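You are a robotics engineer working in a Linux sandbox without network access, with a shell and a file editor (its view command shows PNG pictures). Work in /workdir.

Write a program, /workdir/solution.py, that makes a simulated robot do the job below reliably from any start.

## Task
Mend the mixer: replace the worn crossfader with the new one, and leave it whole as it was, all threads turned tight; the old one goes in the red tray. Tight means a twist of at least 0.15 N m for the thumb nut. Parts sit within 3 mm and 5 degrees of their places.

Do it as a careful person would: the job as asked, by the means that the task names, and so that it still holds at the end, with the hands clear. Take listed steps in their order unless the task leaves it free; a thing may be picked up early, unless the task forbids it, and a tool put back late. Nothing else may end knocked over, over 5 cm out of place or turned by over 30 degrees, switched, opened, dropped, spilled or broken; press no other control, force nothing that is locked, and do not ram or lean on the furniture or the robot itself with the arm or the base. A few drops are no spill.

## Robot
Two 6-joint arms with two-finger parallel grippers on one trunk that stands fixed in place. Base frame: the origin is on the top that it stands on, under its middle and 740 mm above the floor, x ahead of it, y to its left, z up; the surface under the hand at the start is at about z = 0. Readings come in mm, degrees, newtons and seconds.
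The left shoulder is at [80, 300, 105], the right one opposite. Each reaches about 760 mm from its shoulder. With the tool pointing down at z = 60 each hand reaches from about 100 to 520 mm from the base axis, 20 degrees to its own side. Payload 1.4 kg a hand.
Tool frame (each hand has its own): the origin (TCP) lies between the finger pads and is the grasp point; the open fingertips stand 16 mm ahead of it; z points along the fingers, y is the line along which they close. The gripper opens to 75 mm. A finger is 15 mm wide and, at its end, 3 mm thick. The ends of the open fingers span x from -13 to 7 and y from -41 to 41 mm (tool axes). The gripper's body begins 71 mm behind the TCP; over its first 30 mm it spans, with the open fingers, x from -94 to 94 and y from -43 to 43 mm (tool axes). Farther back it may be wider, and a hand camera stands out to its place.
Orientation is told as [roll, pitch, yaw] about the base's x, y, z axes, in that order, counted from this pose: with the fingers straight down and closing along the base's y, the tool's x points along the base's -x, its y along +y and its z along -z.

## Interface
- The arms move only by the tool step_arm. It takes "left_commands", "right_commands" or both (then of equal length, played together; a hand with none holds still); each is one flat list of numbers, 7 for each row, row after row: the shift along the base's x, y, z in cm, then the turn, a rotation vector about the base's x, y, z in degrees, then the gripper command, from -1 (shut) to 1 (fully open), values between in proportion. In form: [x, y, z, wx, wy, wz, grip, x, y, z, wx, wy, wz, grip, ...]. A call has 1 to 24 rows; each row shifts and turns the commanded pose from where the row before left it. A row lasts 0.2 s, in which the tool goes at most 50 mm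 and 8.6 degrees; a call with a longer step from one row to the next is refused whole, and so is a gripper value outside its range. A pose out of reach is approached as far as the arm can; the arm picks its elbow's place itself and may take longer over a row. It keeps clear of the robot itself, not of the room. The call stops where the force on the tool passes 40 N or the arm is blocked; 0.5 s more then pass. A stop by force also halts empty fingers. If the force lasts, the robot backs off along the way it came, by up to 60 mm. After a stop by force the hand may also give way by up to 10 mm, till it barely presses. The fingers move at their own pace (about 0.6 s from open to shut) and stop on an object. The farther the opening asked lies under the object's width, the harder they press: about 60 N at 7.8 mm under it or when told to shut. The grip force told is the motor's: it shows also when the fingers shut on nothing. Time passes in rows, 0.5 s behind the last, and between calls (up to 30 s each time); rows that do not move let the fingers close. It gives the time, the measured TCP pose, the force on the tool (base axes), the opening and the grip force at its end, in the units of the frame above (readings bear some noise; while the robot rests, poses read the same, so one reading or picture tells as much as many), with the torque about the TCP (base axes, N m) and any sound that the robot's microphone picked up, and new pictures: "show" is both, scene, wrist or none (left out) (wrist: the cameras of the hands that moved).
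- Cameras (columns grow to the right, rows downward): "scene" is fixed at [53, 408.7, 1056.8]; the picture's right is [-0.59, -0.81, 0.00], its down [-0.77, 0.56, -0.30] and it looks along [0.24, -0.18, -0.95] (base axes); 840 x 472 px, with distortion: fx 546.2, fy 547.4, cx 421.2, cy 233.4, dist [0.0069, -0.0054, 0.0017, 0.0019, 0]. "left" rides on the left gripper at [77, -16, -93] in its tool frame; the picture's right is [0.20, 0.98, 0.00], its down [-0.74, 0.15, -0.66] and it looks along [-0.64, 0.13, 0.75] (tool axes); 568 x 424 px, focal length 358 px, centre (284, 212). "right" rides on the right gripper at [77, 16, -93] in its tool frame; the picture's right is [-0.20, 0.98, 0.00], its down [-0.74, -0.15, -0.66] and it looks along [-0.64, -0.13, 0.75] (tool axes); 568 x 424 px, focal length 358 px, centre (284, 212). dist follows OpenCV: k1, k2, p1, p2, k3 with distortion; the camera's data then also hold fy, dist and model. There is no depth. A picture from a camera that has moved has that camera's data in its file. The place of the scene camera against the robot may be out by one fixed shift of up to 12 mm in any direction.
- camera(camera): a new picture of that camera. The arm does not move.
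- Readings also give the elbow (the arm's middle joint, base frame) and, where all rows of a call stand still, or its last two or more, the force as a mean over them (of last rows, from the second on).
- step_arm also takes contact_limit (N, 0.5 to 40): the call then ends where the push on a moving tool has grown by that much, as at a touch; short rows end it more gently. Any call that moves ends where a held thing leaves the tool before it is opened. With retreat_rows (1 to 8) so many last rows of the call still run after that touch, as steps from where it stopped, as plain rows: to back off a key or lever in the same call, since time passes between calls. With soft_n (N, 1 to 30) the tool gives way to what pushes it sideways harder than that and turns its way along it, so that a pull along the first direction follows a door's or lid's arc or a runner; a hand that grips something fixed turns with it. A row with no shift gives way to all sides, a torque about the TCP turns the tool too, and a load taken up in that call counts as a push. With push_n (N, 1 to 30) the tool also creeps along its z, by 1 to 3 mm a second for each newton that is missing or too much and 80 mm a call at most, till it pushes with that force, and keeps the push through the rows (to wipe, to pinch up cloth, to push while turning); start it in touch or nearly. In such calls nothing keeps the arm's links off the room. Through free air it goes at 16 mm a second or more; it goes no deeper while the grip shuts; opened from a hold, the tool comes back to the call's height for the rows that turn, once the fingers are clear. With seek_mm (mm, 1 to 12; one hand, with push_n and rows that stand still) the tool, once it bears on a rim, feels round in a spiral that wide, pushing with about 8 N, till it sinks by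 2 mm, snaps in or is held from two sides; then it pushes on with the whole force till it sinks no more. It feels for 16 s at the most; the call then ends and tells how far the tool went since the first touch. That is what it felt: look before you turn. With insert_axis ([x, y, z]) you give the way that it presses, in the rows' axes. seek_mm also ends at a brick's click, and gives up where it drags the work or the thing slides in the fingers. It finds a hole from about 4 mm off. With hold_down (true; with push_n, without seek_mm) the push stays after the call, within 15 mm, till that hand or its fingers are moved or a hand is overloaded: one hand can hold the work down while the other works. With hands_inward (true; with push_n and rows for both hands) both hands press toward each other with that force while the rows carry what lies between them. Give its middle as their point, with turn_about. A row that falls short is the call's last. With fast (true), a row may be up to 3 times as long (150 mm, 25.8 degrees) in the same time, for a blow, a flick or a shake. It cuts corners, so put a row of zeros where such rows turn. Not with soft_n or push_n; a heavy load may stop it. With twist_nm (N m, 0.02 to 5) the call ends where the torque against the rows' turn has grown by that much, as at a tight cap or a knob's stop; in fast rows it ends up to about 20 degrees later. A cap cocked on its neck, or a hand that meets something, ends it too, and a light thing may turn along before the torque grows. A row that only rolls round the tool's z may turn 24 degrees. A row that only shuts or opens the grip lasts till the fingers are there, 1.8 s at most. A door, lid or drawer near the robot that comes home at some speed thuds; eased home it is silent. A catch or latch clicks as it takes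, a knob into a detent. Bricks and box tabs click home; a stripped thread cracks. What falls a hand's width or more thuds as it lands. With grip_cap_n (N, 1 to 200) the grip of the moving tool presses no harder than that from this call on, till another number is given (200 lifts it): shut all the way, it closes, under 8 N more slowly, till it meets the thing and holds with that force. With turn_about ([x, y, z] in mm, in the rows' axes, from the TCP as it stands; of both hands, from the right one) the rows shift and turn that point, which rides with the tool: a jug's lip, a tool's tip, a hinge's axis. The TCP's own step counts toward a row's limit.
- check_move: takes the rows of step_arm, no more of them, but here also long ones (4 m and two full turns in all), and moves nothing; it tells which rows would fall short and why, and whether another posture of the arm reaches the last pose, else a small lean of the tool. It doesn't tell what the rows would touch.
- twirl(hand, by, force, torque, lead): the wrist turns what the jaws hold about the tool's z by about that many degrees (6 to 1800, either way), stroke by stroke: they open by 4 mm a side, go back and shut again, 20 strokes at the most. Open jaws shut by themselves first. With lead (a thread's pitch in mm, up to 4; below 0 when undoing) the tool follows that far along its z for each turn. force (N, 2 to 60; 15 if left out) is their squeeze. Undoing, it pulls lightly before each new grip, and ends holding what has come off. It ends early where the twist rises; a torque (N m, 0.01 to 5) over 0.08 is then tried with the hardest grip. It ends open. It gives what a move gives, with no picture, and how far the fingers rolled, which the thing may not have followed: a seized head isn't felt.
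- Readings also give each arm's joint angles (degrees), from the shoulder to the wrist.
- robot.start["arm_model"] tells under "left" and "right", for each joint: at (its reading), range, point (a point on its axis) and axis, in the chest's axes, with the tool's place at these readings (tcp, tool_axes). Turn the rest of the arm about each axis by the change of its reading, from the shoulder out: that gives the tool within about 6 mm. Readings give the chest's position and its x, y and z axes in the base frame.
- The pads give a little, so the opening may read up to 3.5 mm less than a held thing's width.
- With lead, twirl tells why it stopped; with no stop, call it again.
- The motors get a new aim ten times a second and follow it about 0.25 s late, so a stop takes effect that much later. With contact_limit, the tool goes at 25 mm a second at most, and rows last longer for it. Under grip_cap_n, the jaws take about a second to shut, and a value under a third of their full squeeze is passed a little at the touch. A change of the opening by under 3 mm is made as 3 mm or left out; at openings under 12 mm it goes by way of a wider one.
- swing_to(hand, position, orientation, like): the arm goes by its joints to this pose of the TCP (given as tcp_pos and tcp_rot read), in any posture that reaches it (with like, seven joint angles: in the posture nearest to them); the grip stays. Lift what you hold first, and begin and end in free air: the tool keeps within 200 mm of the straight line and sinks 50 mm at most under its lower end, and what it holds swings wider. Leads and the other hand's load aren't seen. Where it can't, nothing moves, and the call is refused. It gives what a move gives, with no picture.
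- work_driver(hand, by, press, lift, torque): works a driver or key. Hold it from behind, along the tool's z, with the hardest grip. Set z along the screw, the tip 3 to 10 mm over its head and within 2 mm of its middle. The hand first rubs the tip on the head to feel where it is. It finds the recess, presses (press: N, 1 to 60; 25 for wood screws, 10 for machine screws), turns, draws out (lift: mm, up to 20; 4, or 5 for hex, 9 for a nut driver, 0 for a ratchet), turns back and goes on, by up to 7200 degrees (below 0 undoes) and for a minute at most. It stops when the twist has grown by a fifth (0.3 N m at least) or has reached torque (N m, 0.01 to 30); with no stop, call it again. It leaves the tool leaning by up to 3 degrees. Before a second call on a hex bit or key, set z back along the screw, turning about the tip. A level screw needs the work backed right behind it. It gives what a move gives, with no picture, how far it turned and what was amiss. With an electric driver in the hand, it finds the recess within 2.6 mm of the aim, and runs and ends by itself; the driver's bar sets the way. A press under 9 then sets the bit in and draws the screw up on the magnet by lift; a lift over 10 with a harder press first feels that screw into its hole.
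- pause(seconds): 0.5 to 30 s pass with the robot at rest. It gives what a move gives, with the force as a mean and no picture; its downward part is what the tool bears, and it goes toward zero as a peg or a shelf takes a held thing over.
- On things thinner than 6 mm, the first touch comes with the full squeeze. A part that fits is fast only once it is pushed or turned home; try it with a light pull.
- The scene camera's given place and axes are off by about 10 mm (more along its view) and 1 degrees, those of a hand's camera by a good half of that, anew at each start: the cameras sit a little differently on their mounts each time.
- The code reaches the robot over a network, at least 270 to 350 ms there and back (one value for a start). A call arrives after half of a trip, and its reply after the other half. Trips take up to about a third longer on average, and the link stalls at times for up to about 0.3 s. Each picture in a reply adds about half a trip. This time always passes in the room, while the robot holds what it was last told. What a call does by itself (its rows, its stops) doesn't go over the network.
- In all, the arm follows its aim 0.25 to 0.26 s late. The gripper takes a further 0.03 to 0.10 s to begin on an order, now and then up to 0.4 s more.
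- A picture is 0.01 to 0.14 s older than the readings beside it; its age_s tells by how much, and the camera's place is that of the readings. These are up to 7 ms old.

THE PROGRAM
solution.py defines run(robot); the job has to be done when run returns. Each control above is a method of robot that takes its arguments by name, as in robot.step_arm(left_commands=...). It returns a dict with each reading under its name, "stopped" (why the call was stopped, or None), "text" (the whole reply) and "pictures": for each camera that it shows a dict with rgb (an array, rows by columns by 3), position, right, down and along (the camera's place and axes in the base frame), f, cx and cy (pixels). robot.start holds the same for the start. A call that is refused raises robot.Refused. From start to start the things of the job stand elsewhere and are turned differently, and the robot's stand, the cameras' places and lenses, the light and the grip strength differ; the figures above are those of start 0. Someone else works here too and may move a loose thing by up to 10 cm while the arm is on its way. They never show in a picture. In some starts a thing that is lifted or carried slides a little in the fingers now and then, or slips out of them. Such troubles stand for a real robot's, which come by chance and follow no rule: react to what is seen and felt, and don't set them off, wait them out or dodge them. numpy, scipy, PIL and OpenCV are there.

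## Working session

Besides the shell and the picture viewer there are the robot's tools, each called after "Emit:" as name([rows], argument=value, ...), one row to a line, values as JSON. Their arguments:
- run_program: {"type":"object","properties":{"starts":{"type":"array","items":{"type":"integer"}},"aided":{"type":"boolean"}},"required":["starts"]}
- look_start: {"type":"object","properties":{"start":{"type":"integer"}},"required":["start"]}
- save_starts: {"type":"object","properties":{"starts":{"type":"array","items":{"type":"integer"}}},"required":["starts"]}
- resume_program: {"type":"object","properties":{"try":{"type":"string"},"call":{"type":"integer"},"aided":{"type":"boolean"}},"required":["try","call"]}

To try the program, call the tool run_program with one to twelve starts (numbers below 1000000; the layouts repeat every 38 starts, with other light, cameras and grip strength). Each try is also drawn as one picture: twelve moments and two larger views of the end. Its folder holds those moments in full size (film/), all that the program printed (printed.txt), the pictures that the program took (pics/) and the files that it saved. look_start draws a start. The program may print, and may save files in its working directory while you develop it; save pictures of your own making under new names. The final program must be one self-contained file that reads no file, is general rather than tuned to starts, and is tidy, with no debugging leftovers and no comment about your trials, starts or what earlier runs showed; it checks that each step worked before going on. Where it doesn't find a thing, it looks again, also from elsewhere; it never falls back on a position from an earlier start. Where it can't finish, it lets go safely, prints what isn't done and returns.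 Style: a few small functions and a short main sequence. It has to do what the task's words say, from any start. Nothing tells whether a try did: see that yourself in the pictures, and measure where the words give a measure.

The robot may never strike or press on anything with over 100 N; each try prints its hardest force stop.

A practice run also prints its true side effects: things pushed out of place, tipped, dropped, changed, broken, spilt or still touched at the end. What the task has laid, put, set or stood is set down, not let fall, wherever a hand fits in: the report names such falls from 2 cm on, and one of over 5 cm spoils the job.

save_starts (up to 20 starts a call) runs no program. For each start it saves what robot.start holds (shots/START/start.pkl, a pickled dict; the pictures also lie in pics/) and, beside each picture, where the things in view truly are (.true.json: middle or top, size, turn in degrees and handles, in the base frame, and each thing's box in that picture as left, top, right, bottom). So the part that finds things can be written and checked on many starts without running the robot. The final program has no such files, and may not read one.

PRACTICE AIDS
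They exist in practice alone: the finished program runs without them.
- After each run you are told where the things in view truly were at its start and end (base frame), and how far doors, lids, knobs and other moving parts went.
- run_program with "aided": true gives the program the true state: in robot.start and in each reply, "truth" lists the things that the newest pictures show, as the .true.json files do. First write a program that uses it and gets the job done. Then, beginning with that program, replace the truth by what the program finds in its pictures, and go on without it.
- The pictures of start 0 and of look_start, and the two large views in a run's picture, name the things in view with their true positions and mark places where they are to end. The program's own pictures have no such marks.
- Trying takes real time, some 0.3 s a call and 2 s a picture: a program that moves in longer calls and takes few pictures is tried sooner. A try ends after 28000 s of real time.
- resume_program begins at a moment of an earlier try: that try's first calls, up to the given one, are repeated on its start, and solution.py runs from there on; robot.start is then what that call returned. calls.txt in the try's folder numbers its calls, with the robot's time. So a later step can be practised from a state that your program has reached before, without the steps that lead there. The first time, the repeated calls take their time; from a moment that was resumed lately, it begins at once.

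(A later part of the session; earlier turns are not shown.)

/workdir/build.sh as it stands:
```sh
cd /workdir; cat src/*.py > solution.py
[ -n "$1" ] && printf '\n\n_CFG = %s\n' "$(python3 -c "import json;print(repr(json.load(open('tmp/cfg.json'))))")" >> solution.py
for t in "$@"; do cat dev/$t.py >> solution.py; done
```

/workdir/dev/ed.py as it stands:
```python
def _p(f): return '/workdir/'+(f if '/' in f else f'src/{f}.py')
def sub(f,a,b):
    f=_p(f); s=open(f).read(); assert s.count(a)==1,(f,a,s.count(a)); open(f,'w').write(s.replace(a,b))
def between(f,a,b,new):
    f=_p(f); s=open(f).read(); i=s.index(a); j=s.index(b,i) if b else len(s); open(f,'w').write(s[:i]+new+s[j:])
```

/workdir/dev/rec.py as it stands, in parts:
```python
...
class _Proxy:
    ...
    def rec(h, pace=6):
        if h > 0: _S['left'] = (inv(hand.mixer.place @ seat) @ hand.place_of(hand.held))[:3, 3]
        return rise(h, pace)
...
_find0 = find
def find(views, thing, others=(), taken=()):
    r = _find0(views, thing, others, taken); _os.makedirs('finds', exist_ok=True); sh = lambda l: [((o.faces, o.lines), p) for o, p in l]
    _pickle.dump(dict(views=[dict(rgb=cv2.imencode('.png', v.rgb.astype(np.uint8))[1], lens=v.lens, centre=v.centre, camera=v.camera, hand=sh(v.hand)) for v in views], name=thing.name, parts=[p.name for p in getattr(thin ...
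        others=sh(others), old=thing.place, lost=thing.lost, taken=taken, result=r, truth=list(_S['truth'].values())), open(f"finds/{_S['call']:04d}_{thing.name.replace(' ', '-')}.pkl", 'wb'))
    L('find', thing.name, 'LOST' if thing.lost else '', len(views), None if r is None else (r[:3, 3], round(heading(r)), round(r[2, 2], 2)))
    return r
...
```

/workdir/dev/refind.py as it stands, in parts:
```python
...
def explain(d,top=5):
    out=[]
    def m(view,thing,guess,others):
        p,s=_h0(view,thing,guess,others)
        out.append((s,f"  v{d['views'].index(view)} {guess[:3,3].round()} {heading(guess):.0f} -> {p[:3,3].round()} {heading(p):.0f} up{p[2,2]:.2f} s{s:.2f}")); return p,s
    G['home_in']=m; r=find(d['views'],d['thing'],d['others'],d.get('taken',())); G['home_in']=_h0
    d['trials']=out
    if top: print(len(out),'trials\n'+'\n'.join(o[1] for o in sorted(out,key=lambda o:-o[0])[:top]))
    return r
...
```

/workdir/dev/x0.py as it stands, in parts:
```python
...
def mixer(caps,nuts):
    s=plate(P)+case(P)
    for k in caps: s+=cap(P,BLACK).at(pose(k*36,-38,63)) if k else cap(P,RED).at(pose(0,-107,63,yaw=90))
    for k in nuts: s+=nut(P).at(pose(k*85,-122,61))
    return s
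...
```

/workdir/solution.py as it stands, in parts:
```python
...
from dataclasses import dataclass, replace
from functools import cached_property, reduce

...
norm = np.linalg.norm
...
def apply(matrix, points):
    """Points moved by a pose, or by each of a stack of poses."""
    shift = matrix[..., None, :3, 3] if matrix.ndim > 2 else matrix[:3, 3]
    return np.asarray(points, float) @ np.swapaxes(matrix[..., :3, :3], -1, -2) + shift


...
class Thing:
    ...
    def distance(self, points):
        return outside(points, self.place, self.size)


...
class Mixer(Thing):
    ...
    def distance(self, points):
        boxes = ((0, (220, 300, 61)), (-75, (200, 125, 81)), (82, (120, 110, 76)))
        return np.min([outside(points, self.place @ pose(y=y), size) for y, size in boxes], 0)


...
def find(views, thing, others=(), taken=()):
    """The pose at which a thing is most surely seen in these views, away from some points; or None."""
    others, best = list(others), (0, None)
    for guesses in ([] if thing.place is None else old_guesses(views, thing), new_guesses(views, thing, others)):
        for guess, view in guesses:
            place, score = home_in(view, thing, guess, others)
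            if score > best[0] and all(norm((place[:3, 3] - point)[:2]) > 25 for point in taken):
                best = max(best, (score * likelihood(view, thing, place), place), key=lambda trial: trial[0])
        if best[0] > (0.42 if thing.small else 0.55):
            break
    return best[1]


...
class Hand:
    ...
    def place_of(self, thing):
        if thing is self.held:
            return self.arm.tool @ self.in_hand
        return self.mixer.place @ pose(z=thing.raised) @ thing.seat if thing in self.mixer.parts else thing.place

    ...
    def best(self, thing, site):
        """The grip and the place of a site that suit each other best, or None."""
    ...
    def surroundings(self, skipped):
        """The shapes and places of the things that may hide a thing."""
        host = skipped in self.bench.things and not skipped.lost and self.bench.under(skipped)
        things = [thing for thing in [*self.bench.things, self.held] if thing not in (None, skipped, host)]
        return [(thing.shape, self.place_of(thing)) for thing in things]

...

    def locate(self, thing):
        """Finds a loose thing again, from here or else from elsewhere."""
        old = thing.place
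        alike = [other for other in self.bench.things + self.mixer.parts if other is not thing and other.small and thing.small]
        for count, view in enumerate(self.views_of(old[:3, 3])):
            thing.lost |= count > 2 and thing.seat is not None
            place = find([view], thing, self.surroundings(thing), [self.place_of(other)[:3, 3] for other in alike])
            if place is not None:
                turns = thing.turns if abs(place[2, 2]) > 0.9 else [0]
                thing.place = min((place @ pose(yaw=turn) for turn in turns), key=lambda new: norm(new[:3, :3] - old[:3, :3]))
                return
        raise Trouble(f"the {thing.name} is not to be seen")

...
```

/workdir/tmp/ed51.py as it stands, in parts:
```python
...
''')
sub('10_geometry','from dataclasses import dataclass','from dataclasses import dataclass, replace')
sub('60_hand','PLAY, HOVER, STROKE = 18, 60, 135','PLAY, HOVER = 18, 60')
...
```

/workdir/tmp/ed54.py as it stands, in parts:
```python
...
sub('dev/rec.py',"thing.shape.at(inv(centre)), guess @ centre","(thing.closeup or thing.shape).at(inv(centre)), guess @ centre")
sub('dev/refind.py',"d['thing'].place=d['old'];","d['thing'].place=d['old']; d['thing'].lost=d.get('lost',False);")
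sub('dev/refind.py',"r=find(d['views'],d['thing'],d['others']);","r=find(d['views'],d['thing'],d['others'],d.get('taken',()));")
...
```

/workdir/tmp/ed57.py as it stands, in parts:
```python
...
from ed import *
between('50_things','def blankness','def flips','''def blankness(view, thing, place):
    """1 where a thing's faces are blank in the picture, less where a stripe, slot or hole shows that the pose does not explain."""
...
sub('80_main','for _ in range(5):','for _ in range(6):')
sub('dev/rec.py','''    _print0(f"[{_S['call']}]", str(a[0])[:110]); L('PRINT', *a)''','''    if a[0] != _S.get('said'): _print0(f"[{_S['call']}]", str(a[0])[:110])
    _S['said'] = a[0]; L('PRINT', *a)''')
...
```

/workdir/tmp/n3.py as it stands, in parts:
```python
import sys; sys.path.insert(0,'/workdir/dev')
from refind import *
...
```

```bash
cd /workdir && cat > tmp/ed58.py <<'EOF'
import sys; sys.path.insert(0,'/workdir/dev')
from ed import *
sub('50_things','''def find(views, thing, others=(), taken=()):
    """The pose at which a thing is most surely seen in these views, away from some points; or None."""''','''def find(views, thing, others=(), possible=lambda place: True):
    """The possible pose at which a thing is most surely seen in these views, or None."""''')
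sub('50_things','''if score > best[0] and all(norm((place[:3, 3] - point)[:2]) > 25 for point in taken):''','''if score > best[0] and possible(place):''')
sub('60_hand','''    def locate(self, thing):
        """Finds a loose thing again, from here or else from elsewhere."""
        old = thing.place
        alike = [other for other in self.bench.things + self.mixer.parts if other is not thing and other.small and thing.small]
''','''    def may_lie(self, thing, place):
        """Whether a thing can be at a place: not in the air, and not where another small part is."""
        points = apply(place, thing.points)
        twins = [other for other in self.bench.things + self.mixer.parts if other is not thing and other.small and thing.small]
        borne = not thing.lost or points[:, 2].min() < 30 or self.mixer.distance(points).min() < 15
        return borne and all(norm((place - self.place_of(twin))[:2, 3]) > 25 for twin in twins)

    def locate(self, thing):
        """Finds a loose thing again, from here or else from elsewhere."""
        old = thing.place
''')
sub('60_hand','''self.surroundings(thing), [self.place_of(other)[:3, 3] for other in alike])''','''self.surroundings(thing), partial(self.may_lie, thing))''')
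sub('10_geometry','cached_property, reduce','cached_property, partial, reduce')
sub('dev/rec.py','''def find(views, thing, others=(), taken=()):
    r = _find0(views, thing, others, taken);''','''def find(views, thing, others=(), possible=lambda place: True):
    h = getattr(getattr(possible, 'func', None), '__self__', None); taken = [h.place_of(o)[:3, 3] for o in h.bench.things + h.mixer.parts if o is not thing and o.small and thing.small] if h else []
    r = _find0(views, thing, others, possible);''')
sub('dev/refind.py',"d.get('taken',()))","lambda p: all(norm((p[:3,3]-q)[:2])>25 for q in d.get('taken',())))")
EOF
python3 tmp/ed58.py && python3 dev/ck.py cap=3600 && sh build.sh rec && python3 -m pyflakes solution.py | head; grep -n "find(" dev/regress.py tmp/n3.py tmp/m8.py | cut -c1-200; cat tmp/m8.py | head -60
```

```text
dev/regress.py:8:    d=load_find(f); r=explain(d,0); o=d['result']; th=d['thing']; s=max([t[0] for t in d['trials']],default=0)
tmp/n3.py:8:    d=load_find(f); th=d['thing']; o=d['result']
import sys; sys.path.insert(0,'/workdir/tmp')
from m2 import *
from m1 import mapimg
def fresh(t):
    d,vs=survey_of(t); h,he,tray,f=ck(t,0)
    for x in (h,he): x.bench=Bench(vs,x.bench.things,x.bench.fixtures)
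    return h,he,tray,f,d
def dry(t):
    h,he,tray,f,d=fresh(t); m=h.mixer; out=[]; t0=time.time()
    for k in range(5):
        if f.place[2,2]>.9 and h.choose(f,h.seats(f)): break
        w,site=way_to_stand(h,he,f,k>0); c=w.choose(f,site)
        if not c: out.append('NOWAY fader'); break
        f.place=c[1]; out.append(f"{w.arm.side[0]}{c[0].lean}>{c[1][:2,3].round()}")
    for p in m.caps+m.nuts+[m.plate]:
        c=h.choose(p,h.spots(p))
        if not c: out.append('NOWAY '+p.name); continue
        m.parts.remove(p); p.place=c[1]; h.bench.things.append(p); out.append(f"{p.name[:6]} {c[0].lean}{'/%d'%c[0].stroke if c[0].stroke else ''}")
    for p in [f,m.plate]+m.nuts+m.caps:
        if not h.choose(p,h.seats(p)): out.append('NOBACK '+p.name)
    print(t,round(time.time()-t0),' '.join(out).replace('. ',' ').replace('.]',']'))
    im,P=mapimg(h,1)
    for th in d['truth']:
        if 'centre' in th and not any(k in th['name'] for k in('mixer','plate','nut','cap','fader','tray')):
            cv2.polylines(im,[np.array([P(x) for x in apply(pose(*th['centre'],yaw=th['yaw']),oblong(0,0,0,*th['size'][:2]))])],True,(255,0,255),1)
    im=np.rot90(im[20:340,30:280].transpose(1,0,2),2).copy(); cv2.putText(im,t[9:],(4,14),0,.5,(255,255,255),1); return im
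if __name__=='__main__':
    from multiprocessing import Pool
    ims=Pool(2).map(dry,sys.argv[1:]); ims+=[ims[0]*0]*(-len(ims)%4); cv2.imwrite('/workdir/tmp/o.png',np.vstack([np.hstack(ims[i:i+4]) for i in range(0,len(ims),4)]))
python3.13: No module named pyflakes
```

Emit:
run_program(starts=[55,56,58,61,64,65,66,67,68,71,72,73], aided=false)

```text
start 55: the program ran to its end; ended at 1990 s after 688 calls; force stops 0; side effects: none; picture: runs/038_start55/film.png
truly, at the start (base frame, mm): scratch mixer middle [317.0, 154.0, 38.0], turned -133.0 degrees; face plate middle [263.0, 205.0, 69.0], turned -133.0 degrees; new crossfader middle [262.0, -56.0, 10.0], turned -76.0 degrees; thumb nut middle [287.0, 299.0, 69.0], turned -133.0 degrees; black fader cap middle [314.0, 206.0, 72.0], turned -133.0 degrees; thumb nut middle [170.0, 176.0, 69.0], turned -133.0 degrees; black fader cap middle [265.0, 154.0, 72.0], turned -133.0 degrees; red fader cap middle [239.0, 227.0, 72.0], turned -133.0 degrees; worn crossfader middle [239.0, 227.0, 54.0], turned -133.0 degrees; scrap tray top [443.0, 351.0, 4.0], turned -132.0 degrees; cable tie tub middle [460.0, -346.0, 56.0], turned -135.0 degrees; red tray middle [443.0, 351.0, 13.0], turned -132.0 degrees; jack packet middle [368.0, -424.0, 20.0], turned -128.0 degrees; contact cleaner tin middle [283.0, -509.0, 70.0], turned -135.0 degrees; leaflet middle [824.0, 323.0, 133.0], turned -130.0 degrees
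truly, at the end (base frame, mm): scratch mixer middle [317.0, 154.0, 38.0], turned -133.0 degrees; face plate middle [262.0, 205.0, 69.0], turned -133.0 degrees; new crossfader middle [239.0, 227.0, 54.0], turned -133.0 degrees; thumb nut middle [287.0, 300.0, 69.0], turned -103.0 degrees; black fader cap middle [314.0, 206.0, 72.0], turned -133.0 degrees; thumb nut middle [170.0, 176.0, 69.0], turned -50.0 degrees; black fader cap middle [265.0, 154.0, 72.0], turned -133.0 degrees; red fader cap middle [239.0, 227.0, 72.0], turned -134.0 degrees; worn crossfader middle [445.0, 352.0, 23.0], turned -132.0 degrees; scrap tray top [443.0, 351.0, 4.0], turned -132.0 degrees; contact cleaner tin middle [283.0, -509.0, 70.0], turned -135.0 degrees; jack packet middle [368.0, -424.0, 20.0], turned -128.0 degrees; cable tie tub middle [460.0, -346.0, 56.0], turned -135.0 degrees; red tray middle [443.0, 351.0, 13.0], turned -132.0 degrees
[688] The mixer is mended.

start 56: the program ran to its end; ended at 820 s after 272 calls; force stops 0; side effects: none; picture: runs/038_start56/film.png
truly, at the start (base frame, mm): scratch mixer middle [375.0, 155.0, 38.0], turned -132.0 degrees; face plate middle [319.0, 205.0, 69.0], turned -132.0 degrees; new crossfader middle [257.0, -6.0, 10.0], turned -52.0 degrees; thumb nut middle [341.0, 300.0, 69.0], turned -132.0 degrees; black fader cap middle [371.0, 207.0, 72.0], turned -132.0 degrees; thumb nut middle [227.0, 173.0, 69.0], turned -132.0 degrees; black fader cap middle [323.0, 154.0, 72.0], turned -132.0 degrees; red fader cap middle [295.0, 227.0, 72.0], turned -132.0 degrees; scrap tray top [408.0, 439.0, 4.0], turned -137.0 degrees; cable tie tub middle [460.0, -346.0, 56.0], turned -135.0 degrees;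 jack packet middle [368.0, -424.0, 20.0], turned -128.0 degrees; red tray middle [408.0, 439.0, 13.0], turned -137.0 degrees; contact cleaner tin middle [283.0, -509.0, 70.0], turned -135.0 degrees; leaflet middle [784.0, 261.0, 133.0], turned -130.0 degrees
truly, at the end (base frame, mm): scratch mixer middle [375.0, 155.0, 38.0], turned -132.0 degrees; face plate middle [319.0, 205.0, 69.0], turned -132.0 degrees; thumb nut middle [261.0, 427.0, 8.0], turned 24.0 degrees; black fader cap middle [260.0, 353.0, 9.0], turned 59.0 degrees; red fader cap middle [459.0, 320.0, 9.0], turned -135.0 degrees; worn crossfader middle [295.0, 226.0, 54.0], turned -132.0 degrees; scrap tray top [408.0, 439.0, 4.0], turned -137.0 degrees; contact cleaner tin middle [283.0, -509.0, 70.0], turned -135.0 degrees; jack packet middle [368.0, -424.0, 20.0], turned -128.0 degrees; cable tie tub middle [460.0, -346.0, 56.0], turned -135.0 degrees; red tray middle [408.0, 439.0, 13.0], turned -137.0 degrees
[257] Trouble: there is no way to move the face plate.
[272] Not done: lift off the face plate, scrap the worn crossfader, press on the new crossfader, lay on the face pla

start 58: the program ran to its end; ended at 1920 s after 688 calls; force stops 0; side effects: none; picture: runs/038_start58/film.png
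truly, at the start (base frame, mm): scratch mixer middle [402.0, 48.0, 38.0], turned -129.0 degrees; face plate middle [344.0, 96.0, 69.0], turned -129.0 degrees; thumb nut middle [361.0, 191.0, 69.0], turned -129.0 degrees; black fader cap middle [395.0, 100.0, 72.0], turned -129.0 degrees; thumb nut middle [254.0, 59.0, 69.0], turned -129.0 degrees; black fader cap middle [350.0, 44.0, 72.0], turned -129.0 degrees; red fader cap middle [319.0, 116.0, 72.0], turned -129.0 degrees; worn crossfader middle [319.0, 116.0, 54.0], turned -129.0 degrees; scrap tray top [445.0, 418.0, 4.0], turned -134.0 degrees; cable tie tub middle [460.0, -346.0, 56.0], turned -135.0 degrees; jack packet middle [368.0, -424.0, 20.0], turned -128.0 degrees; red tray middle [445.0, 418.0, 13.0], turned -134.0 degrees; contact cleaner tin middle [283.0, -509.0, 70.0], turned -135.0 degrees; leaflet middle [760.0, 261.0, 133.0], turned -132.0 degrees
truly, at the end (base frame, mm): scratch mixer middle [402.0, 48.0, 38.0], turned -129.0 degrees; face plate middle [345.0, 96.0, 69.0], turned -129.0 degrees; new crossfader middle [319.0, 116.0, 54.0], turned -129.0 degrees; thumb nut middle [361.0, 191.0, 69.0], turned -34.0 degrees; black fader cap middle [395.0, 100.0, 72.0], turned -129.0 degrees; thumb nut middle [254.0, 60.0, 69.0], turned 49.0 degrees; black fader cap middle [182.0, 73.0, 9.0], turned 151.0 degrees; red fader cap middle [422.0, 260.0, 9.0], turned -122.0 degrees; worn crossfader middle [445.0, 418.0, 23.0], turned 46.0 degrees; scrap tray top [445.0, 418.0, 4.0], turned -134.0 degrees; contact cleaner tin middle [283.0, -509.0, 70.0], turned -135.0 degrees; jack packet middle [368.0, -424.0, 20.0], turned -128.0 degrees; cable tie tub middle [460.0, -346.0, 56.0], turned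 -135.0 degrees; red tray middle [445.0, 418.0, 13.0], turned -134.0 degrees
[659] Trouble: the right cap is not where it was.
[667] Trouble: there is no way to move the right cap.
[688] Not done: press on the right cap, press on the red cap.

start 61: the program ran to its end; ended at 518 s after 170 calls; force stops 0; side effects: none; picture: runs/038_start61/film.png
truly, at the start (base frame, mm): scratch mixer middle [468.0, 77.0, 38.0], turned -143.0 degrees; face plate middle [423.0, 137.0, 69.0], turned -143.0 degrees; new crossfader middle [262.0, -43.0, 10.0], turned 103.0 degrees; thumb nut middle [463.0, 225.0, 69.0], turned -143.0 degrees; black fader cap middle [474.0, 129.0, 72.0], turned -143.0 degrees; thumb nut middle [327.0, 123.0, 69.0], turned -143.0 degrees; black fader cap middle [417.0, 85.0, 72.0], turned -143.0 degrees; red fader cap middle [404.0, 162.0, 72.0], turned -143.0 degrees; worn crossfader middle [404.0, 162.0, 54.0], turned -143.0 degrees; scrap tray top [371.0, 362.0, 4.0], turned -126.0 degrees; cable tie tub middle [460.0, -346.0, 56.0], turned -135.0 degrees; red tray middle [371.0, 362.0, 13.0], turned -126.0 degrees; jack packet middle [368.0, -424.0, 20.0], turned -128.0 degrees
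truly, at the end (base frame, mm): scratch mixer middle [468.0, 77.0, 38.0], turned -143.0 degrees; face plate middle [423.0, 137.0, 69.0], turned -143.0 degrees; new crossfader middle [246.0, 293.0, 10.0], turned 148.0 degrees; thumb nut middle [463.0, 225.0, 69.0], turned -143.0 degrees; black fader cap middle [474.0, 129.0, 72.0], turned -143.0 degrees; thumb nut middle [327.0, 123.0, 69.0], turned -143.0 degrees; black fader cap middle [417.0, 85.0, 72.0], turned -143.0 degrees; red fader cap middle [404.0, 162.0, 72.0], turned -143.0 degrees; scrap tray top [371.0, 362.0, 4.0], turned -126.0 degrees; contact cleaner tin middle [283.0, -509.0, 70.0], turned -135.0 degrees; red tray middle [371.0, 362.0, 13.0], turned -126.0 degrees; jack packet middle [368.0, -424.0, 20.0], turned -128.0 degrees; cable tie tub middle [460.0, -346.0, 56.0], turned -135.0 degrees
[73] Trouble: the fingers missed the new crossfader.
[170] Not done: stand up the new crossfader, pull off the left cap, pull off the right cap, pull off the red cap, un

start 64: the program ran to its end; ended at 503 s after 169 calls; force stops 6, the hardest at 49 N; side effects: none; picture: runs/038_start64/film.png
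truly, at the start (base frame, mm): scratch mixer middle [319.0, 99.0, 38.0], turned -149.0 degrees; face plate middle [280.0, 163.0, 69.0], turned -149.0 degrees; new crossfader middle [79.0, -78.0, 10.0], turned -152.0 degrees; thumb nut middle [328.0, 247.0, 69.0], turned -149.0 degrees; black fader cap middle [330.0, 150.0, 72.0], turned -149.0 degrees; thumb nut middle [183.0, 158.0, 69.0], turned -149.0 degrees; black fader cap middle [268.0, 112.0, 72.0], turned -149.0 degrees; red fader cap middle [263.0, 190.0, 72.0], turned -149.0 degrees; worn crossfader middle [263.0, 190.0, 54.0], turned -149.0 degrees; scrap tray top [461.0, 357.0, 4.0], turned -152.0 degrees; cable tie tub middle [389.0, -417.0, 56.0], turned -135.0 degrees; red tray middle [461.0, 357.0, 13.0], turned -152.0 degrees; jack packet middle [297.0, -495.0, 20.0], turned -128.0 degrees; contact cleaner tin middle [212.0, -580.0, 70.0], turned -135.0 degrees; leaflet middle [726.0, 46.0, 133.0], turned -136.0 degrees
truly, at the end (base frame, mm): scratch mixer middle [319.0, 99.0, 38.0], turned -149.0 degrees; face plate middle [280.0, 163.0, 69.0], turned -149.0 degrees; new crossfader middle [286.0, 411.0, 10.0], turned 16.0 degrees; thumb nut middle [328.0, 247.0, 69.0], turned -149.0 degrees; black fader cap middle [330.0, 150.0, 72.0], turned -149.0 degrees; black fader cap middle [268.0, 112.0, 72.0], turned -149.0 degrees; red fader cap middle [263.0, 190.0, 72.0], turned -149.0 degrees; worn crossfader middle [263.0, 190.0, 54.0], turned -149.0 degrees; scrap tray top [461.0, 357.0, 4.0], turned -152.0 degrees; cable tie tub middle [389.0, -417.0, 56.0], turned -135.0 degrees; jack packet middle [297.0, -495.0, 20.0], turned -128.0 degrees; contact cleaner tin middle [212.0, -580.0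, 70.0], turned -135.0 degrees; red tray middle [461.0, 357.0, 13.0], turned -152.0 degrees
[57] Trouble: stopped in row 5 (left hand): the force on the tool passed its limit at 47 N (the readings are from a
[67] Trouble: stopped in row 4 (left hand): the force on the tool passed its limit at 48 N (the readings are from a
[115] Trouble: stopped in row 5 (left hand): the force on the tool passed its limit at 48 N (the readings are from a
[154] Trouble: stopped in row 5 (left hand): the force on the tool passed its limit at 49 N (the readings are from a
[169] Not done: stand up the new crossfader, pull off the left cap, pull off the right cap, pull off the red cap, un

start 65: the program ran to its end; ended at 2084 s after 742 calls; force stops 0; side effects: none; picture: runs/038_start65/film.png
truly, at the start (base frame, mm): scratch mixer middle [337.0, 211.0, 38.0], turned -129.0 degrees; face plate middle [278.0, 257.0, 69.0], turned -129.0 degrees; new crossfader middle [170.0, 83.0, 10.0], turned -79.0 degrees; thumb nut middle [294.0, 353.0, 69.0], turned -129.0 degrees; black fader cap middle [329.0, 262.0, 72.0], turned -129.0 degrees; thumb nut middle [188.0, 220.0, 69.0], turned -129.0 degrees; black fader cap middle [284.0, 206.0, 72.0], turned -129.0 degrees; red fader cap middle [253.0, 277.0, 72.0], turned -129.0 degrees; scrap tray top [594.0, 388.0, 4.0], turned -165.0 degrees; cable tie tub middle [460.0, -346.0, 56.0], turned -135.0 degrees; jack packet middle [368.0, -424.0, 20.0], turned -128.0 degrees; red tray middle [594.0, 388.0, 13.0], turned -165.0 degrees; contact cleaner tin middle [283.0, -509.0, 70.0], turned -135.0 degrees; leaflet middle [752.0, 146.0, 133.0], turned -119.0 degrees
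truly, at the end (base frame, mm): scratch mixer middle [337.0, 210.0, 38.0], turned -129.0 degrees; face plate middle [279.0, 256.0, 69.0], turned -129.0 degrees; new crossfader middle [254.0, 277.0, 54.0], turned -129.0 degrees; thumb nut middle [296.0, 353.0, 69.0], turned -39.0 degrees; black fader cap middle [330.0, 262.0, 72.0], turned -129.0 degrees; thumb nut middle [189.0, 220.0, 69.0], turned 74.0 degrees; black fader cap middle [285.0, 206.0, 72.0], turned -128.0 degrees; red fader cap middle [254.0, 277.0, 72.0], turned -129.0 degrees; worn crossfader middle [582.0, 388.0, 23.0], turned -165.0 degrees; scrap tray top [594.0, 388.0, 4.0], turned -165.0 degrees; contact cleaner tin middle [283.0, -509.0, 70.0], turned -135.0 degrees; jack packet middle [368.0, -424.0, 20.0], turned -128.0 degrees; cable tie tub middle [460.0, -346.0, 56.0], turned -135.0 degrees; red tray middle [594.0, 388.0, 13.0], turned -165.0 degrees
[30] Trouble: stopped in row 5 (left hand): the held thing left the tool; the commanded pose is now the measured on
[742] The mixer is mended.

start 66: the program ran to its end; ended at 2133 s after 762 calls; force stops 0; side effects: none; picture: runs/038_start66/film.png
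truly, at the start (base frame, mm): scratch mixer middle [388.0, 47.0, 38.0], turned -166.0 degrees; face plate middle [369.0, 120.0, 69.0], turned -166.0 degrees; new crossfader middle [235.0, 224.0, 10.0], turned -153.0 degrees; thumb nut middle [440.0, 187.0, 69.0], turned -166.0 degrees; black fader cap middle [413.0, 93.0, 72.0], turned -166.0 degrees; thumb nut middle [275.0, 144.0, 69.0], turned -166.0 degrees; black fader cap middle [344.0, 75.0, 72.0], turned -166.0 degrees; red fader cap middle [361.0, 151.0, 72.0], turned -166.0 degrees; worn crossfader middle [361.0, 151.0, 54.0], turned -166.0 degrees; scrap tray top [328.0, 375.0, 4.0], turned -150.0 degrees; cable tie tub middle [389.0, -346.0, 56.0], turned -135.0 degrees; red tray middle [328.0, 375.0, 13.0], turned -150.0 degrees; jack packet middle [297.0, -424.0, 20.0], turned -128.0 degrees; contact cleaner tin middle [212.0, -509.0, 70.0], turned -135.0 degrees; leaflet middle [792.0, 248.0, 133.0], turned -143.0 degrees
truly, at the end (base frame, mm): scratch mixer middle [388.0, 47.0, 38.0], turned -165.0 degrees; face plate middle [368.0, 120.0, 69.0], turned -165.0 degrees; new crossfader middle [361.0, 151.0, 54.0], turned 14.0 degrees; thumb nut middle [439.0, 187.0, 69.0], turned -63.0 degrees; black fader cap middle [413.0, 93.0, 72.0], turned -166.0 degrees; thumb nut middle [275.0, 144.0, 69.0], turned -62.0 degrees; black fader cap middle [343.0, 75.0, 72.0], turned 17.0 degrees; red fader cap middle [361.0, 151.0, 72.0], turned -163.0 degrees; worn crossfader middle [330.0, 378.0, 23.0], turned -119.0 degrees; scrap tray top [328.0, 375.0, 4.0], turned -150.0 degrees; jack packet middle [297.0, -424.0, 20.0], turned -128.0 degrees; red tray middle [328.0, 375.0, 13.0], turned -150.0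 degrees; contact cleaner tin middle [212.0, -509.0, 70.0], turned -135.0 degrees; cable tie tub middle [389.0, -346.0, 56.0], turned -135.0 degrees
[762] The mixer is mended.

start 67: the program ran to its end; ended at 412 s after 114 calls; force stops 0; side effects: none; picture: runs/038_start67/film.png
truly, at the start (base frame, mm): scratch mixer middle [372.0, 72.0, 38.0], turned -144.0 degrees; face plate middle [328.0, 133.0, 69.0], turned -144.0 degrees; new crossfader middle [196.0, 222.0, 10.0], turned 58.0 degrees; thumb nut middle [369.0, 221.0, 69.0], turned -144.0 degrees; black fader cap middle [379.0, 124.0, 72.0], turned -144.0 degrees; thumb nut middle [232.0, 120.0, 69.0], turned -144.0 degrees; black fader cap middle [321.0, 81.0, 72.0], turned -144.0 degrees; red fader cap middle [309.0, 158.0, 72.0], turned -144.0 degrees; worn crossfader middle [309.0, 158.0, 54.0], turned -144.0 degrees; scrap tray top [476.0, 364.0, 4.0], turned -65.0 degrees; cable tie tub middle [460.0, -346.0, 56.0], turned -135.0 degrees; red tray middle [476.0, 364.0, 13.0], turned -65.0 degrees; jack packet middle [368.0, -424.0, 20.0], turned -128.0 degrees; contact cleaner tin middle [283.0, -509.0, 70.0], turned -135.0 degrees; leaflet middle [851.0, 256.0, 133.0], turned -122.0 degrees
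truly, at the end (base frame, mm): scratch mixer middle [372.0, 72.0, 38.0], turned -144.0 degrees; face plate middle [328.0, 133.0, 69.0], turned -144.0 degrees; new crossfader middle [297.0, 301.0, 10.0], turned -154.0 degrees; thumb nut middle [369.0, 221.0, 69.0], turned -144.0 degrees; black fader cap middle [379.0, 124.0, 72.0], turned -144.0 degrees; thumb nut middle [232.0, 120.0, 69.0], turned -144.0 degrees; black fader cap middle [321.0, 81.0, 72.0], turned -144.0 degrees; red fader cap middle [309.0, 158.0, 72.0], turned -144.0 degrees; worn crossfader middle [309.0, 158.0, 54.0], turned -144.0 degrees; scrap tray top [476.0, 364.0, 4.0], turned -65.0 degrees; contact cleaner tin middle [283.0, -509.0, 70.0], turned -135.0 degrees; jack packet middle [368.0, -424.0, 20.0], turned -128.0 degrees; cable tie tub middle [460.0, -346.0, 56.0], turned -135.0 degrees; red tray middle [476.0, 364.0, 13.0], turned -65.0 degrees
[54] Trouble: the fingers do not get around the new crossfader.
[114] Not done: stand up the new crossfader, pull off the left cap, pull off the right cap, pull off the red cap, un

start 68: the program ran to its end; ended at 2477 s after 919 calls; force stops 0; side effects: none; picture: runs/038_start68/film.png
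truly, at the start (base frame, mm): scratch mixer middle [331.0, 62.0, 38.0], turned -128.0 degrees; face plate middle [272.0, 107.0, 69.0], turned -128.0 degrees; new crossfader middle [211.0, 313.0, 10.0], turned -35.0 degrees; thumb nut middle [286.0, 203.0, 69.0], turned -128.0 degrees; black fader cap middle [323.0, 113.0, 72.0], turned -128.0 degrees; thumb nut middle [183.0, 69.0, 69.0], turned -128.0 degrees; black fader cap middle [279.0, 56.0, 72.0], turned -128.0 degrees; red fader cap middle [246.0, 127.0, 72.0], turned -128.0 degrees; scrap tray top [381.0, 368.0, 4.0], turned -60.0 degrees; red tray middle [381.0, 368.0, 13.0], turned -60.0 degrees; cable tie tub middle [389.0, -346.0, 56.0], turned -135.0 degrees; jack packet middle [297.0, -424.0, 20.0], turned -128.0 degrees; leaflet middle [718.0, 232.0, 133.0], turned -129.0 degrees; contact cleaner tin middle [212.0, -509.0, 70.0], turned -135.0 degrees
truly, at the end (base frame, mm): scratch mixer middle [329.0, 61.0, 38.0], turned -127.0 degrees; face plate middle [270.0, 106.0, 69.0], turned -127.0 degrees; thumb nut middle [282.0, 202.0, 69.0], turned -30.0 degrees; black fader cap middle [320.0, 112.0, 72.0], turned -126.0 degrees; black fader cap middle [277.0, 54.0, 72.0], turned -126.0 degrees; red fader cap middle [243.0, 124.0, 72.0], turned -127.0 degrees; worn crossfader middle [381.0, 371.0, 23.0], turned -60.0 degrees; scrap tray top [381.0, 368.0, 4.0], turned -60.0 degrees; jack packet middle [297.0, -424.0, 20.0], turned -128.0 degrees; contact cleaner tin middle [212.0, -509.0, 70.0], turned -135.0 degrees; cable tie tub middle [389.0, -346.0, 56.0], turned -135.0 degrees; red tray middle [381.0, 368.0, 13.0], turned -60.0 degrees
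[573] Trouble: the right nut does not go onto its seat.
[853] Trouble: the red cap does not go onto its seat.
[919] The mixer is mended.

start 71: the program ran to its end; ended at 2153 s after 758 calls; force stops 0; side effects: none; picture: runs/038_start71/film.png
truly, at the start (base frame, mm): scratch mixer middle [376.0, 106.0, 38.0], turned -144.0 degrees; face plate middle [332.0, 167.0, 69.0], turned -144.0 degrees; new crossfader middle [165.0, 27.0, 10.0], turned 23.0 degrees; thumb nut middle [373.0, 255.0, 69.0], turned -144.0 degrees; black fader cap middle [382.0, 158.0, 72.0], turned -144.0 degrees; thumb nut middle [235.0, 155.0, 69.0], turned -144.0 degrees; black fader cap middle [324.0, 115.0, 72.0], turned -144.0 degrees; red fader cap middle [313.0, 192.0, 72.0], turned -144.0 degrees; worn crossfader middle [313.0, 192.0, 54.0], turned -144.0 degrees; scrap tray top [487.0, 348.0, 4.0], turned -130.0 degrees; cable tie tub middle [460.0, -346.0, 56.0], turned -135.0 degrees; red tray middle [487.0, 348.0, 13.0], turned -130.0 degrees; jack packet middle [368.0, -424.0, 20.0], turned -128.0 degrees; contact cleaner tin middle [283.0, -509.0, 70.0], turned -135.0 degrees; leaflet middle [782.0, 211.0, 133.0], turned -135.0 degrees
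truly, at the end (base frame, mm): scratch mixer middle [376.0, 106.0, 38.0], turned -144.0 degrees; face plate middle [333.0, 166.0, 69.0], turned -144.0 degrees; new crossfader middle [313.0, 193.0, 54.0], turned 36.0 degrees; thumb nut middle [373.0, 255.0, 69.0], turned -33.0 degrees; black fader cap middle [382.0, 158.0, 72.0], turned -144.0 degrees; thumb nut middle [235.0, 155.0, 69.0], turned -41.0 degrees; black fader cap middle [324.0, 116.0, 72.0], turned -144.0 degrees; red fader cap middle [313.0, 193.0, 72.0], turned -144.0 degrees; worn crossfader middle [487.0, 350.0, 23.0], turned 80.0 degrees; scrap tray top [487.0, 348.0, 4.0], turned -130.0 degrees; contact cleaner tin middle [283.0, -509.0, 70.0], turned -135.0 degrees; jack packet middle [368.0, -424.0, 20.0], turned -128.0 degrees; cable tie tub middle [460.0, -346.0, 56.0], turned -135.0 degrees; red tray middle [487.0, 348.0, 13.0], turned -130.0 degrees
[514] Trouble: the fingers do not get around the right nut.
[758] The mixer is mended.

start 72: the program ran to its end; ended at 2067 s after 723 calls; force stops 0; side effects: none; picture: runs/038_start72/film.png
truly, at the start (base frame, mm): scratch mixer middle [329.0, 173.0, 38.0], turned -135.0 degrees; face plate middle [276.0, 226.0, 69.0], turned -135.0 degrees; new crossfader middle [98.0, 54.0, 10.0], turned 30.0 degrees; thumb nut middle [303.0, 319.0, 69.0], turned -135.0 degrees; black fader cap middle [328.0, 225.0, 72.0], turned -135.0 degrees; thumb nut middle [183.0, 199.0, 69.0], turned -135.0 degrees; black fader cap middle [277.0, 174.0, 72.0], turned -135.0 degrees; red fader cap middle [253.0, 248.0, 72.0], turned -135.0 degrees; worn crossfader middle [253.0, 248.0, 54.0], turned -135.0 degrees; scrap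 tray top [591.0, 309.0, 4.0], turned -142.0 degrees; cable tie tub middle [424.0, -382.0, 56.0], turned -135.0 degrees; jack packet middle [332.0, -460.0, 20.0], turned -128.0 degrees; red tray middle [591.0, 309.0, 13.0], turned -142.0 degrees; contact cleaner tin middle [247.0, -544.0, 70.0], turned -135.0 degrees; leaflet middle [765.0, 85.0, 133.0], turned -125.0 degrees
truly, at the end (base frame, mm): scratch mixer middle [329.0, 173.0, 38.0], turned -135.0 degrees; face plate middle [276.0, 226.0, 69.0], turned -135.0 degrees; new crossfader middle [253.0, 249.0, 54.0], turned 45.0 degrees; thumb nut middle [302.0, 320.0, 69.0], turned -42.0 degrees; black fader cap middle [327.0, 226.0, 72.0], turned -135.0 degrees; thumb nut middle [182.0, 199.0, 69.0], turned -58.0 degrees; black fader cap middle [276.0, 175.0, 72.0], turned -134.0 degrees; red fader cap middle [253.0, 249.0, 72.0], turned -135.0 degrees; worn crossfader middle [592.0, 310.0, 23.0], turned -158.0 degrees; scrap tray top [591.0, 309.0, 4.0], turned -142.0 degrees; jack packet middle [332.0, -460.0, 20.0], turned -128.0 degrees; contact cleaner tin middle [247.0, -544.0, 70.0], turned -135.0 degrees; cable tie tub middle [424.0, -382.0, 56.0], turned -135.0 degrees; red tray middle [591.0, 309.0, 13.0], turned -142.0 degrees
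[28] Trouble: a pose is out of reach.
[723] The mixer is mended.

start 73: the program ran to its end; ended at 2091 s after 721 calls; force stops 0; side effects: none; picture: runs/038_start73/film.png
truly, at the start (base frame, mm): scratch mixer middle [355.0, 240.0, 38.0], turned -130.0 degrees; face plate middle [297.0, 289.0, 69.0], turned -130.0 degrees; new crossfader middle [375.0, -39.0, 10.0], turned 96.0 degrees; thumb nut middle [316.0, 384.0, 69.0], turned -130.0 degrees; black fader cap middle [349.0, 292.0, 72.0], turned -130.0 degrees; thumb nut middle [206.0, 254.0, 69.0], turned -130.0 degrees; black fader cap middle [302.0, 237.0, 72.0], turned -130.0 degrees; red fader cap middle [273.0, 309.0, 72.0], turned -130.0 degrees; worn crossfader middle [273.0, 309.0, 54.0], turned -130.0 degrees; scrap tray top [562.0, 407.0, 4.0], turned -115.0 degrees; cable tie tub middle [460.0, -346.0, 56.0], turned -135.0 degrees; jack packet middle [368.0, -424.0, 20.0], turned -128.0 degrees; red tray middle [562.0, 407.0, 13.0], turned -115.0 degrees; contact cleaner tin middle [283.0, -509.0, 70.0], turned -135.0 degrees; leaflet middle [788.0, 146.0, 133.0], turned -128.0 degrees
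truly, at the end (base frame, mm): scratch mixer middle [355.0, 241.0, 38.0], turned -130.0 degrees; face plate middle [297.0, 288.0, 69.0], turned -130.0 degrees; new crossfader middle [273.0, 310.0, 54.0], turned -130.0 degrees; thumb nut middle [317.0, 384.0, 69.0], turned -35.0 degrees; black fader cap middle [349.0, 293.0, 72.0], turned 50.0 degrees; thumb nut middle [207.0, 255.0, 69.0], turned -46.0 degrees; black fader cap middle [302.0, 238.0, 72.0], turned -129.0 degrees; red fader cap middle [273.0, 310.0, 72.0], turned -130.0 degrees; worn crossfader middle [558.0, 409.0, 23.0], turned 80.0 degrees; scrap tray top [562.0, 407.0, 4.0], turned -115.0 degrees; contact cleaner tin middle [283.0, -509.0, 70.0], turned -135.0 degrees; jack packet middle [368.0, -424.0, 20.0], turned -128.0 degrees; cable tie tub middle [460.0, -346.0, 56.0], turned -135.0 degrees; red tray middle [562.0, 407.0, 13.0], turned -115.0 degrees
[721] The mixer is mended.
```

```bash
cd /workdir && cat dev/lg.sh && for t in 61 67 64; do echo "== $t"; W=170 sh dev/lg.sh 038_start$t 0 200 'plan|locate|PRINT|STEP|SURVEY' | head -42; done
```

```text
#!/bin/sh
# lg.sh TRY from to [grep pattern]
awk -F'[][|]' -v a=$2 -v b=$3 '$2>=a && $2<=b' runs/$1/log.txt | grep -v '    check ' | grep -E "${4:-.}" | sed -e 's/  */ /g; s/\[ /[/g; s/ \]/]/g; s/|[0-9]*\] \./]/; s/{"side.*//; s/; the commanded.*//; s/.grip_cap_n.: /cap/' | cut -c1-${W:-190}
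== 61
[19|82] locate mixer at [452.6 76. -14.2] up [0.1 -0.1 1.] hd -147 truth []
[19|82] SURVEY left [('mixer', array([452.6, 76.]), -147), ('red tray', array([365.7, 362.]), 50), ('new crossfader', array([273.6, -112.3]), 105)]
[19|82] STEP 0 stand_up new crossfader 
[31|82] plan new crossfader w21.4 lean20 to [269.5 225.5 10.] roll 11->37
[37|127] locate new crossfader at [271.4 -30.3 -4.6] up [0. -1. -0.] hd 98 truth []
[39|127] plan new crossfader w21.4 lean0 to [245.5 289.5 10.] roll 20->18
[42|142] locate new crossfader at [280.5 -29.4 8.8] up [0. -1. -0.] hd 99 truth []
[49|161] plan new crossfader w21.4 lean0 to [245.5 289.5 10.] roll 20->18
[61|184] locate new crossfader at [240.9 293.1 12.7] up [0. -1. -0.] hd 149 truth []
[65|184] plan new crossfader w7.8 lean37 to [238.9 218.9 1.4] roll 57->-99
[68|211] locate new crossfader at [253.3 299.9 11.9] up [0. -1. -0.] hd 149 truth []
[73|229] PRINT Trouble: the fingers missed the new crossfader.
[80|234] plan new crossfader w7.8 lean37 to [238.9 218.9 1.4] roll 66->-99
[82|253] locate new crossfader at [254.8 303.5 14.] up [0. -1. 0.] hd 146 truth []
[85|265] PRINT Trouble: the fingers missed the new crossfader.
[92|270] plan new crossfader w7.8 lean37 to [238.9 218.9 1.4] roll 68->-99
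[94|291] locate new crossfader at [257.6 306.8 12.5] up [0.1 -1. 0.] hd 144 truth []
[97|303] PRINT Trouble: the fingers missed the new crossfader.
[104|307] plan new crossfader w7.8 lean37 to [238.9 218.9 1.4] roll 72->-99
[106|331] locate new crossfader at [259.1 308.4 12.1] up [0.1 -1. 0.] hd 142 truth []
[111|349] PRINT Trouble: the fingers missed the new crossfader.
[120|354] plan new crossfader w21.4 lean0 to [245.5 289.5 10.] roll 29->18
[123|380] locate new crossfader at [250.5 305.1 17.1] up [0.1 -1. 0.] hd 139 truth []
[129|397] plan new crossfader w21.4 lean0 to [245.5 289.5 10.] roll 28->18
[140|416] locate new crossfader at [239.9 294.4 12.4] up [0. -1. -0.] hd 149 truth []
[144|416] plan new crossfader w7.8 lean37 to [238.9 218.9 1.4] roll 57->-99
[147|442] locate new crossfader at [252.2 301.8 12.4] up [0. -1. -0.] hd 149 truth []
[151|458] PRINT Trouble: the fingers missed the new crossfader.
[158|463] plan new crossfader w7.8 lean37 to [238.9 218.9 1.4] roll 65->-99
[160|486] locate new crossfader at [253.1 305.2 14.1] up [0.1 -1. 0.] hd 146 truth []
[164|502] PRINT Trouble: the fingers missed the new crossfader.
[170|517] PRINT Not done: stand up the new crossfader, pull off the left cap, pull off the right cap, pull off the red cap, unscrew the left nut, unscrew the right nut, l
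== 67
[19|88] locate mixer at [387.8 65.5 10.1] up [-0.1 0.1 1.] hd -142 truth []
[19|88] SURVEY left [('mixer', array([387.8, 65.5]), -142), ('red tray', array([550.9, 343.9]), 31), ('new crossfader', array([188.5, 230.4]), -123)]
[19|88] STEP 0 stand_up new crossfader 
[23|88] plan new crossfader w21.4 lean10 to [305.5 290.5 10.] roll 84->-27
[26|122] locate new crossfader at [181.7 222.5 16.4] up [-0. -1. 0.] hd -120 truth []
[32|138] plan new crossfader w21.4 lean10 to [305.5 290.5 10.] roll 71->-27
[44|161] locate new crossfader at [310. 292.2 12.8] up [0. -1. -0.] hd 30 truth []
[48|161] plan new crossfader w7.8 lean37 to [299.2 301.3 1.4] roll -76->79
[51|188] locate new crossfader at [295.3 304.6 1.8] up [-0. -1. 0.] hd 29 truth []
[54|202] PRINT Trouble: the fingers do not get around the new crossfader.
[60|206] plan new crossfader w7.8 lean37 to [299.2 301.3 1.4] roll -69->79
[62|226] locate new crossfader at [292.7 303.7 -0.8] up [0. -1. -0.] hd 28 truth []
[65|239] PRINT Trouble: the fingers do not get around the new crossfader.
[71|242] plan new crossfader w7.8 lean37 to [299.2 301.3 1.4] roll -68->79
[73|266] locate new crossfader at [292.9 302.7 -2.2] up [0. -1. -0.] hd 28 truth []
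[76|279] PRINT Trouble: the fingers do not get around the new crossfader.
[82|283] plan new crossfader w7.8 lean37 to [299.2 301.3 1.4] roll -68->79
[84|307] locate new crossfader at [293.9 301.9 8.1] up [0. -1. -0.] hd 27 truth []
[87|320] PRINT Trouble: the fingers do not get around the new crossfader.
[93|323] plan new crossfader w7.8 lean37 to [299.2 301.3 1.4] roll -68->79
[95|346] locate new crossfader at [293.9 300.6 -1.5] up [0. -1. -0.] hd 27 truth []
[98|359] PRINT Trouble: the fingers do not get around the new crossfader.
[104|362] plan new crossfader w7.8 lean37 to [299.2 301.3 1.4] roll -68->79
[106|384] locate new crossfader at [294.6 300.1 7.3] up [0. -1. -0.] hd 26 truth []
[109|397] PRINT Trouble: the fingers do not get around the new crossfader.
[114|411] PRINT Not done: stand up the new crossfader, pull off the left cap, pull off the right cap, pull off the red cap, unscrew the left nut, unscrew the right nut, l
== 64
[19|86] locate mixer at [314.2 85.9 2.4] up [0. 0. 1.] hd -150 truth []
[19|86] SURVEY left [('mixer', array([314.2, 85.9]), -150), ('red tray', array([454. , 342.1]), 28), ('new crossfader', array([73. , -116.6]), 32)]
[19|86] STEP 0 stand_up new crossfader 
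[27|112] plan new crossfader w21.4 lean0 to [277.2 430.6 10.] roll 52->11
[30|126] locate new crossfader at [79.4 -101.1 14.3] up [-0. -1. 0.] hd 27 truth []
[35|138] plan new crossfader w21.4 lean0 to [277.2 430.6 10.] roll 58->11
[48|164] locate new crossfader at [276.9 431.1 12.5] up [0. -1. -0.] hd -165 truth []
[52|164] plan new crossfader w7.8 lean37 to [358.7 459.2 1.4] roll 62->-2
[55|189] locate new crossfader at [272.7 428.5 10.3] up [0. -1. -0.] hd -164 truth []
[57|197] PRINT Trouble: stopped in row 5 (left hand): the force on the tool passed its limit at 47 N (the readings are from after the stop)
[63|201] plan new crossfader w7.8 lean37 to [358.7 459.2 1.4] roll 61->-2
[65|219] locate new crossfader at [273.8 428.7 4.6] up [0. -1. 0.] hd -164 truth []
[67|227] PRINT Trouble: stopped in row 4 (left hand): the force on the tool passed its limit at 48 N (the readings are from after the stop)
[73|231] plan new crossfader w7.8 lean37 to [358.7 459.2 1.4] roll 61->-2
[75|249] locate new crossfader at [273.9 429. 4.3] up [0. -1. 0.] hd -165 truth []
[77|256] PRINT Trouble: stopped in row 4 (left hand): the force on the tool passed its limit at 48 N (the readings are from after the stop)
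[85|260] plan new crossfader w21.4 lean0 to [277.2 430.6 10.] roll 10->11
[88|288] locate new crossfader at [279.2 431.2 8.8] up [0. -1. 0.] hd -165 truth []
[94|305] plan new crossfader w21.4 lean0 to [277.2 430.6 10.] roll 11->11
[106|324] locate new crossfader at [277.4 430.1 12.8] up [0. -1. -0.] hd -165 truth []
[110|324] plan new crossfader w7.8 lean37 to [358.7 459.2 1.4] roll 62->-2
[113|348] locate new crossfader at [273.9 427.8 9.1] up [0. -1. 0.] hd -164 truth []
[115|356] PRINT Trouble: stopped in row 5 (left hand): the force on the tool passed its limit at 48 N (the readings are from after the stop)
[123|360] plan new crossfader w21.4 lean0 to [277.2 430.6 10.] roll 9->11
[126|385] locate new crossfader at [279.1 430.2 9.9] up [0. -1. -0.] hd -164 truth []
[133|404] plan new crossfader w21.4 lean0 to [277.2 430.6 10.] roll 11->11
[145|424] locate new crossfader at [279.2 431. 11.9] up [0. -1. -0.] hd -165 truth []
[149|424] plan new crossfader w7.8 lean37 to [358.7 459.2 1.4] roll 62->-2
[152|450] locate new crossfader at [275.5 430. 8.] up [0. -1. -0.] hd -164 truth []
[154|458] PRINT Trouble: stopped in row 5 (left hand): the force on the tool passed its limit at 49 N (the readings are from after the stop)
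[160|462] plan new crossfader w7.8 lean37 to [358.7 459.2 1.4] roll 61->-2
[162|483] locate new crossfader at [275.4 429.8 7.2] up [0. -1. -0.] hd -164 truth []
[164|490] PRINT Trouble: stopped in row 5 (left hand): the force on the tool passed its limit at 49 N (the readings are from after the stop)
[169|503] PRINT Not done: stand up the new crossfader, pull off the left cap, pull off the right cap, pull off the red cap, unscrew the left nut, unscrew the right nut, l
```

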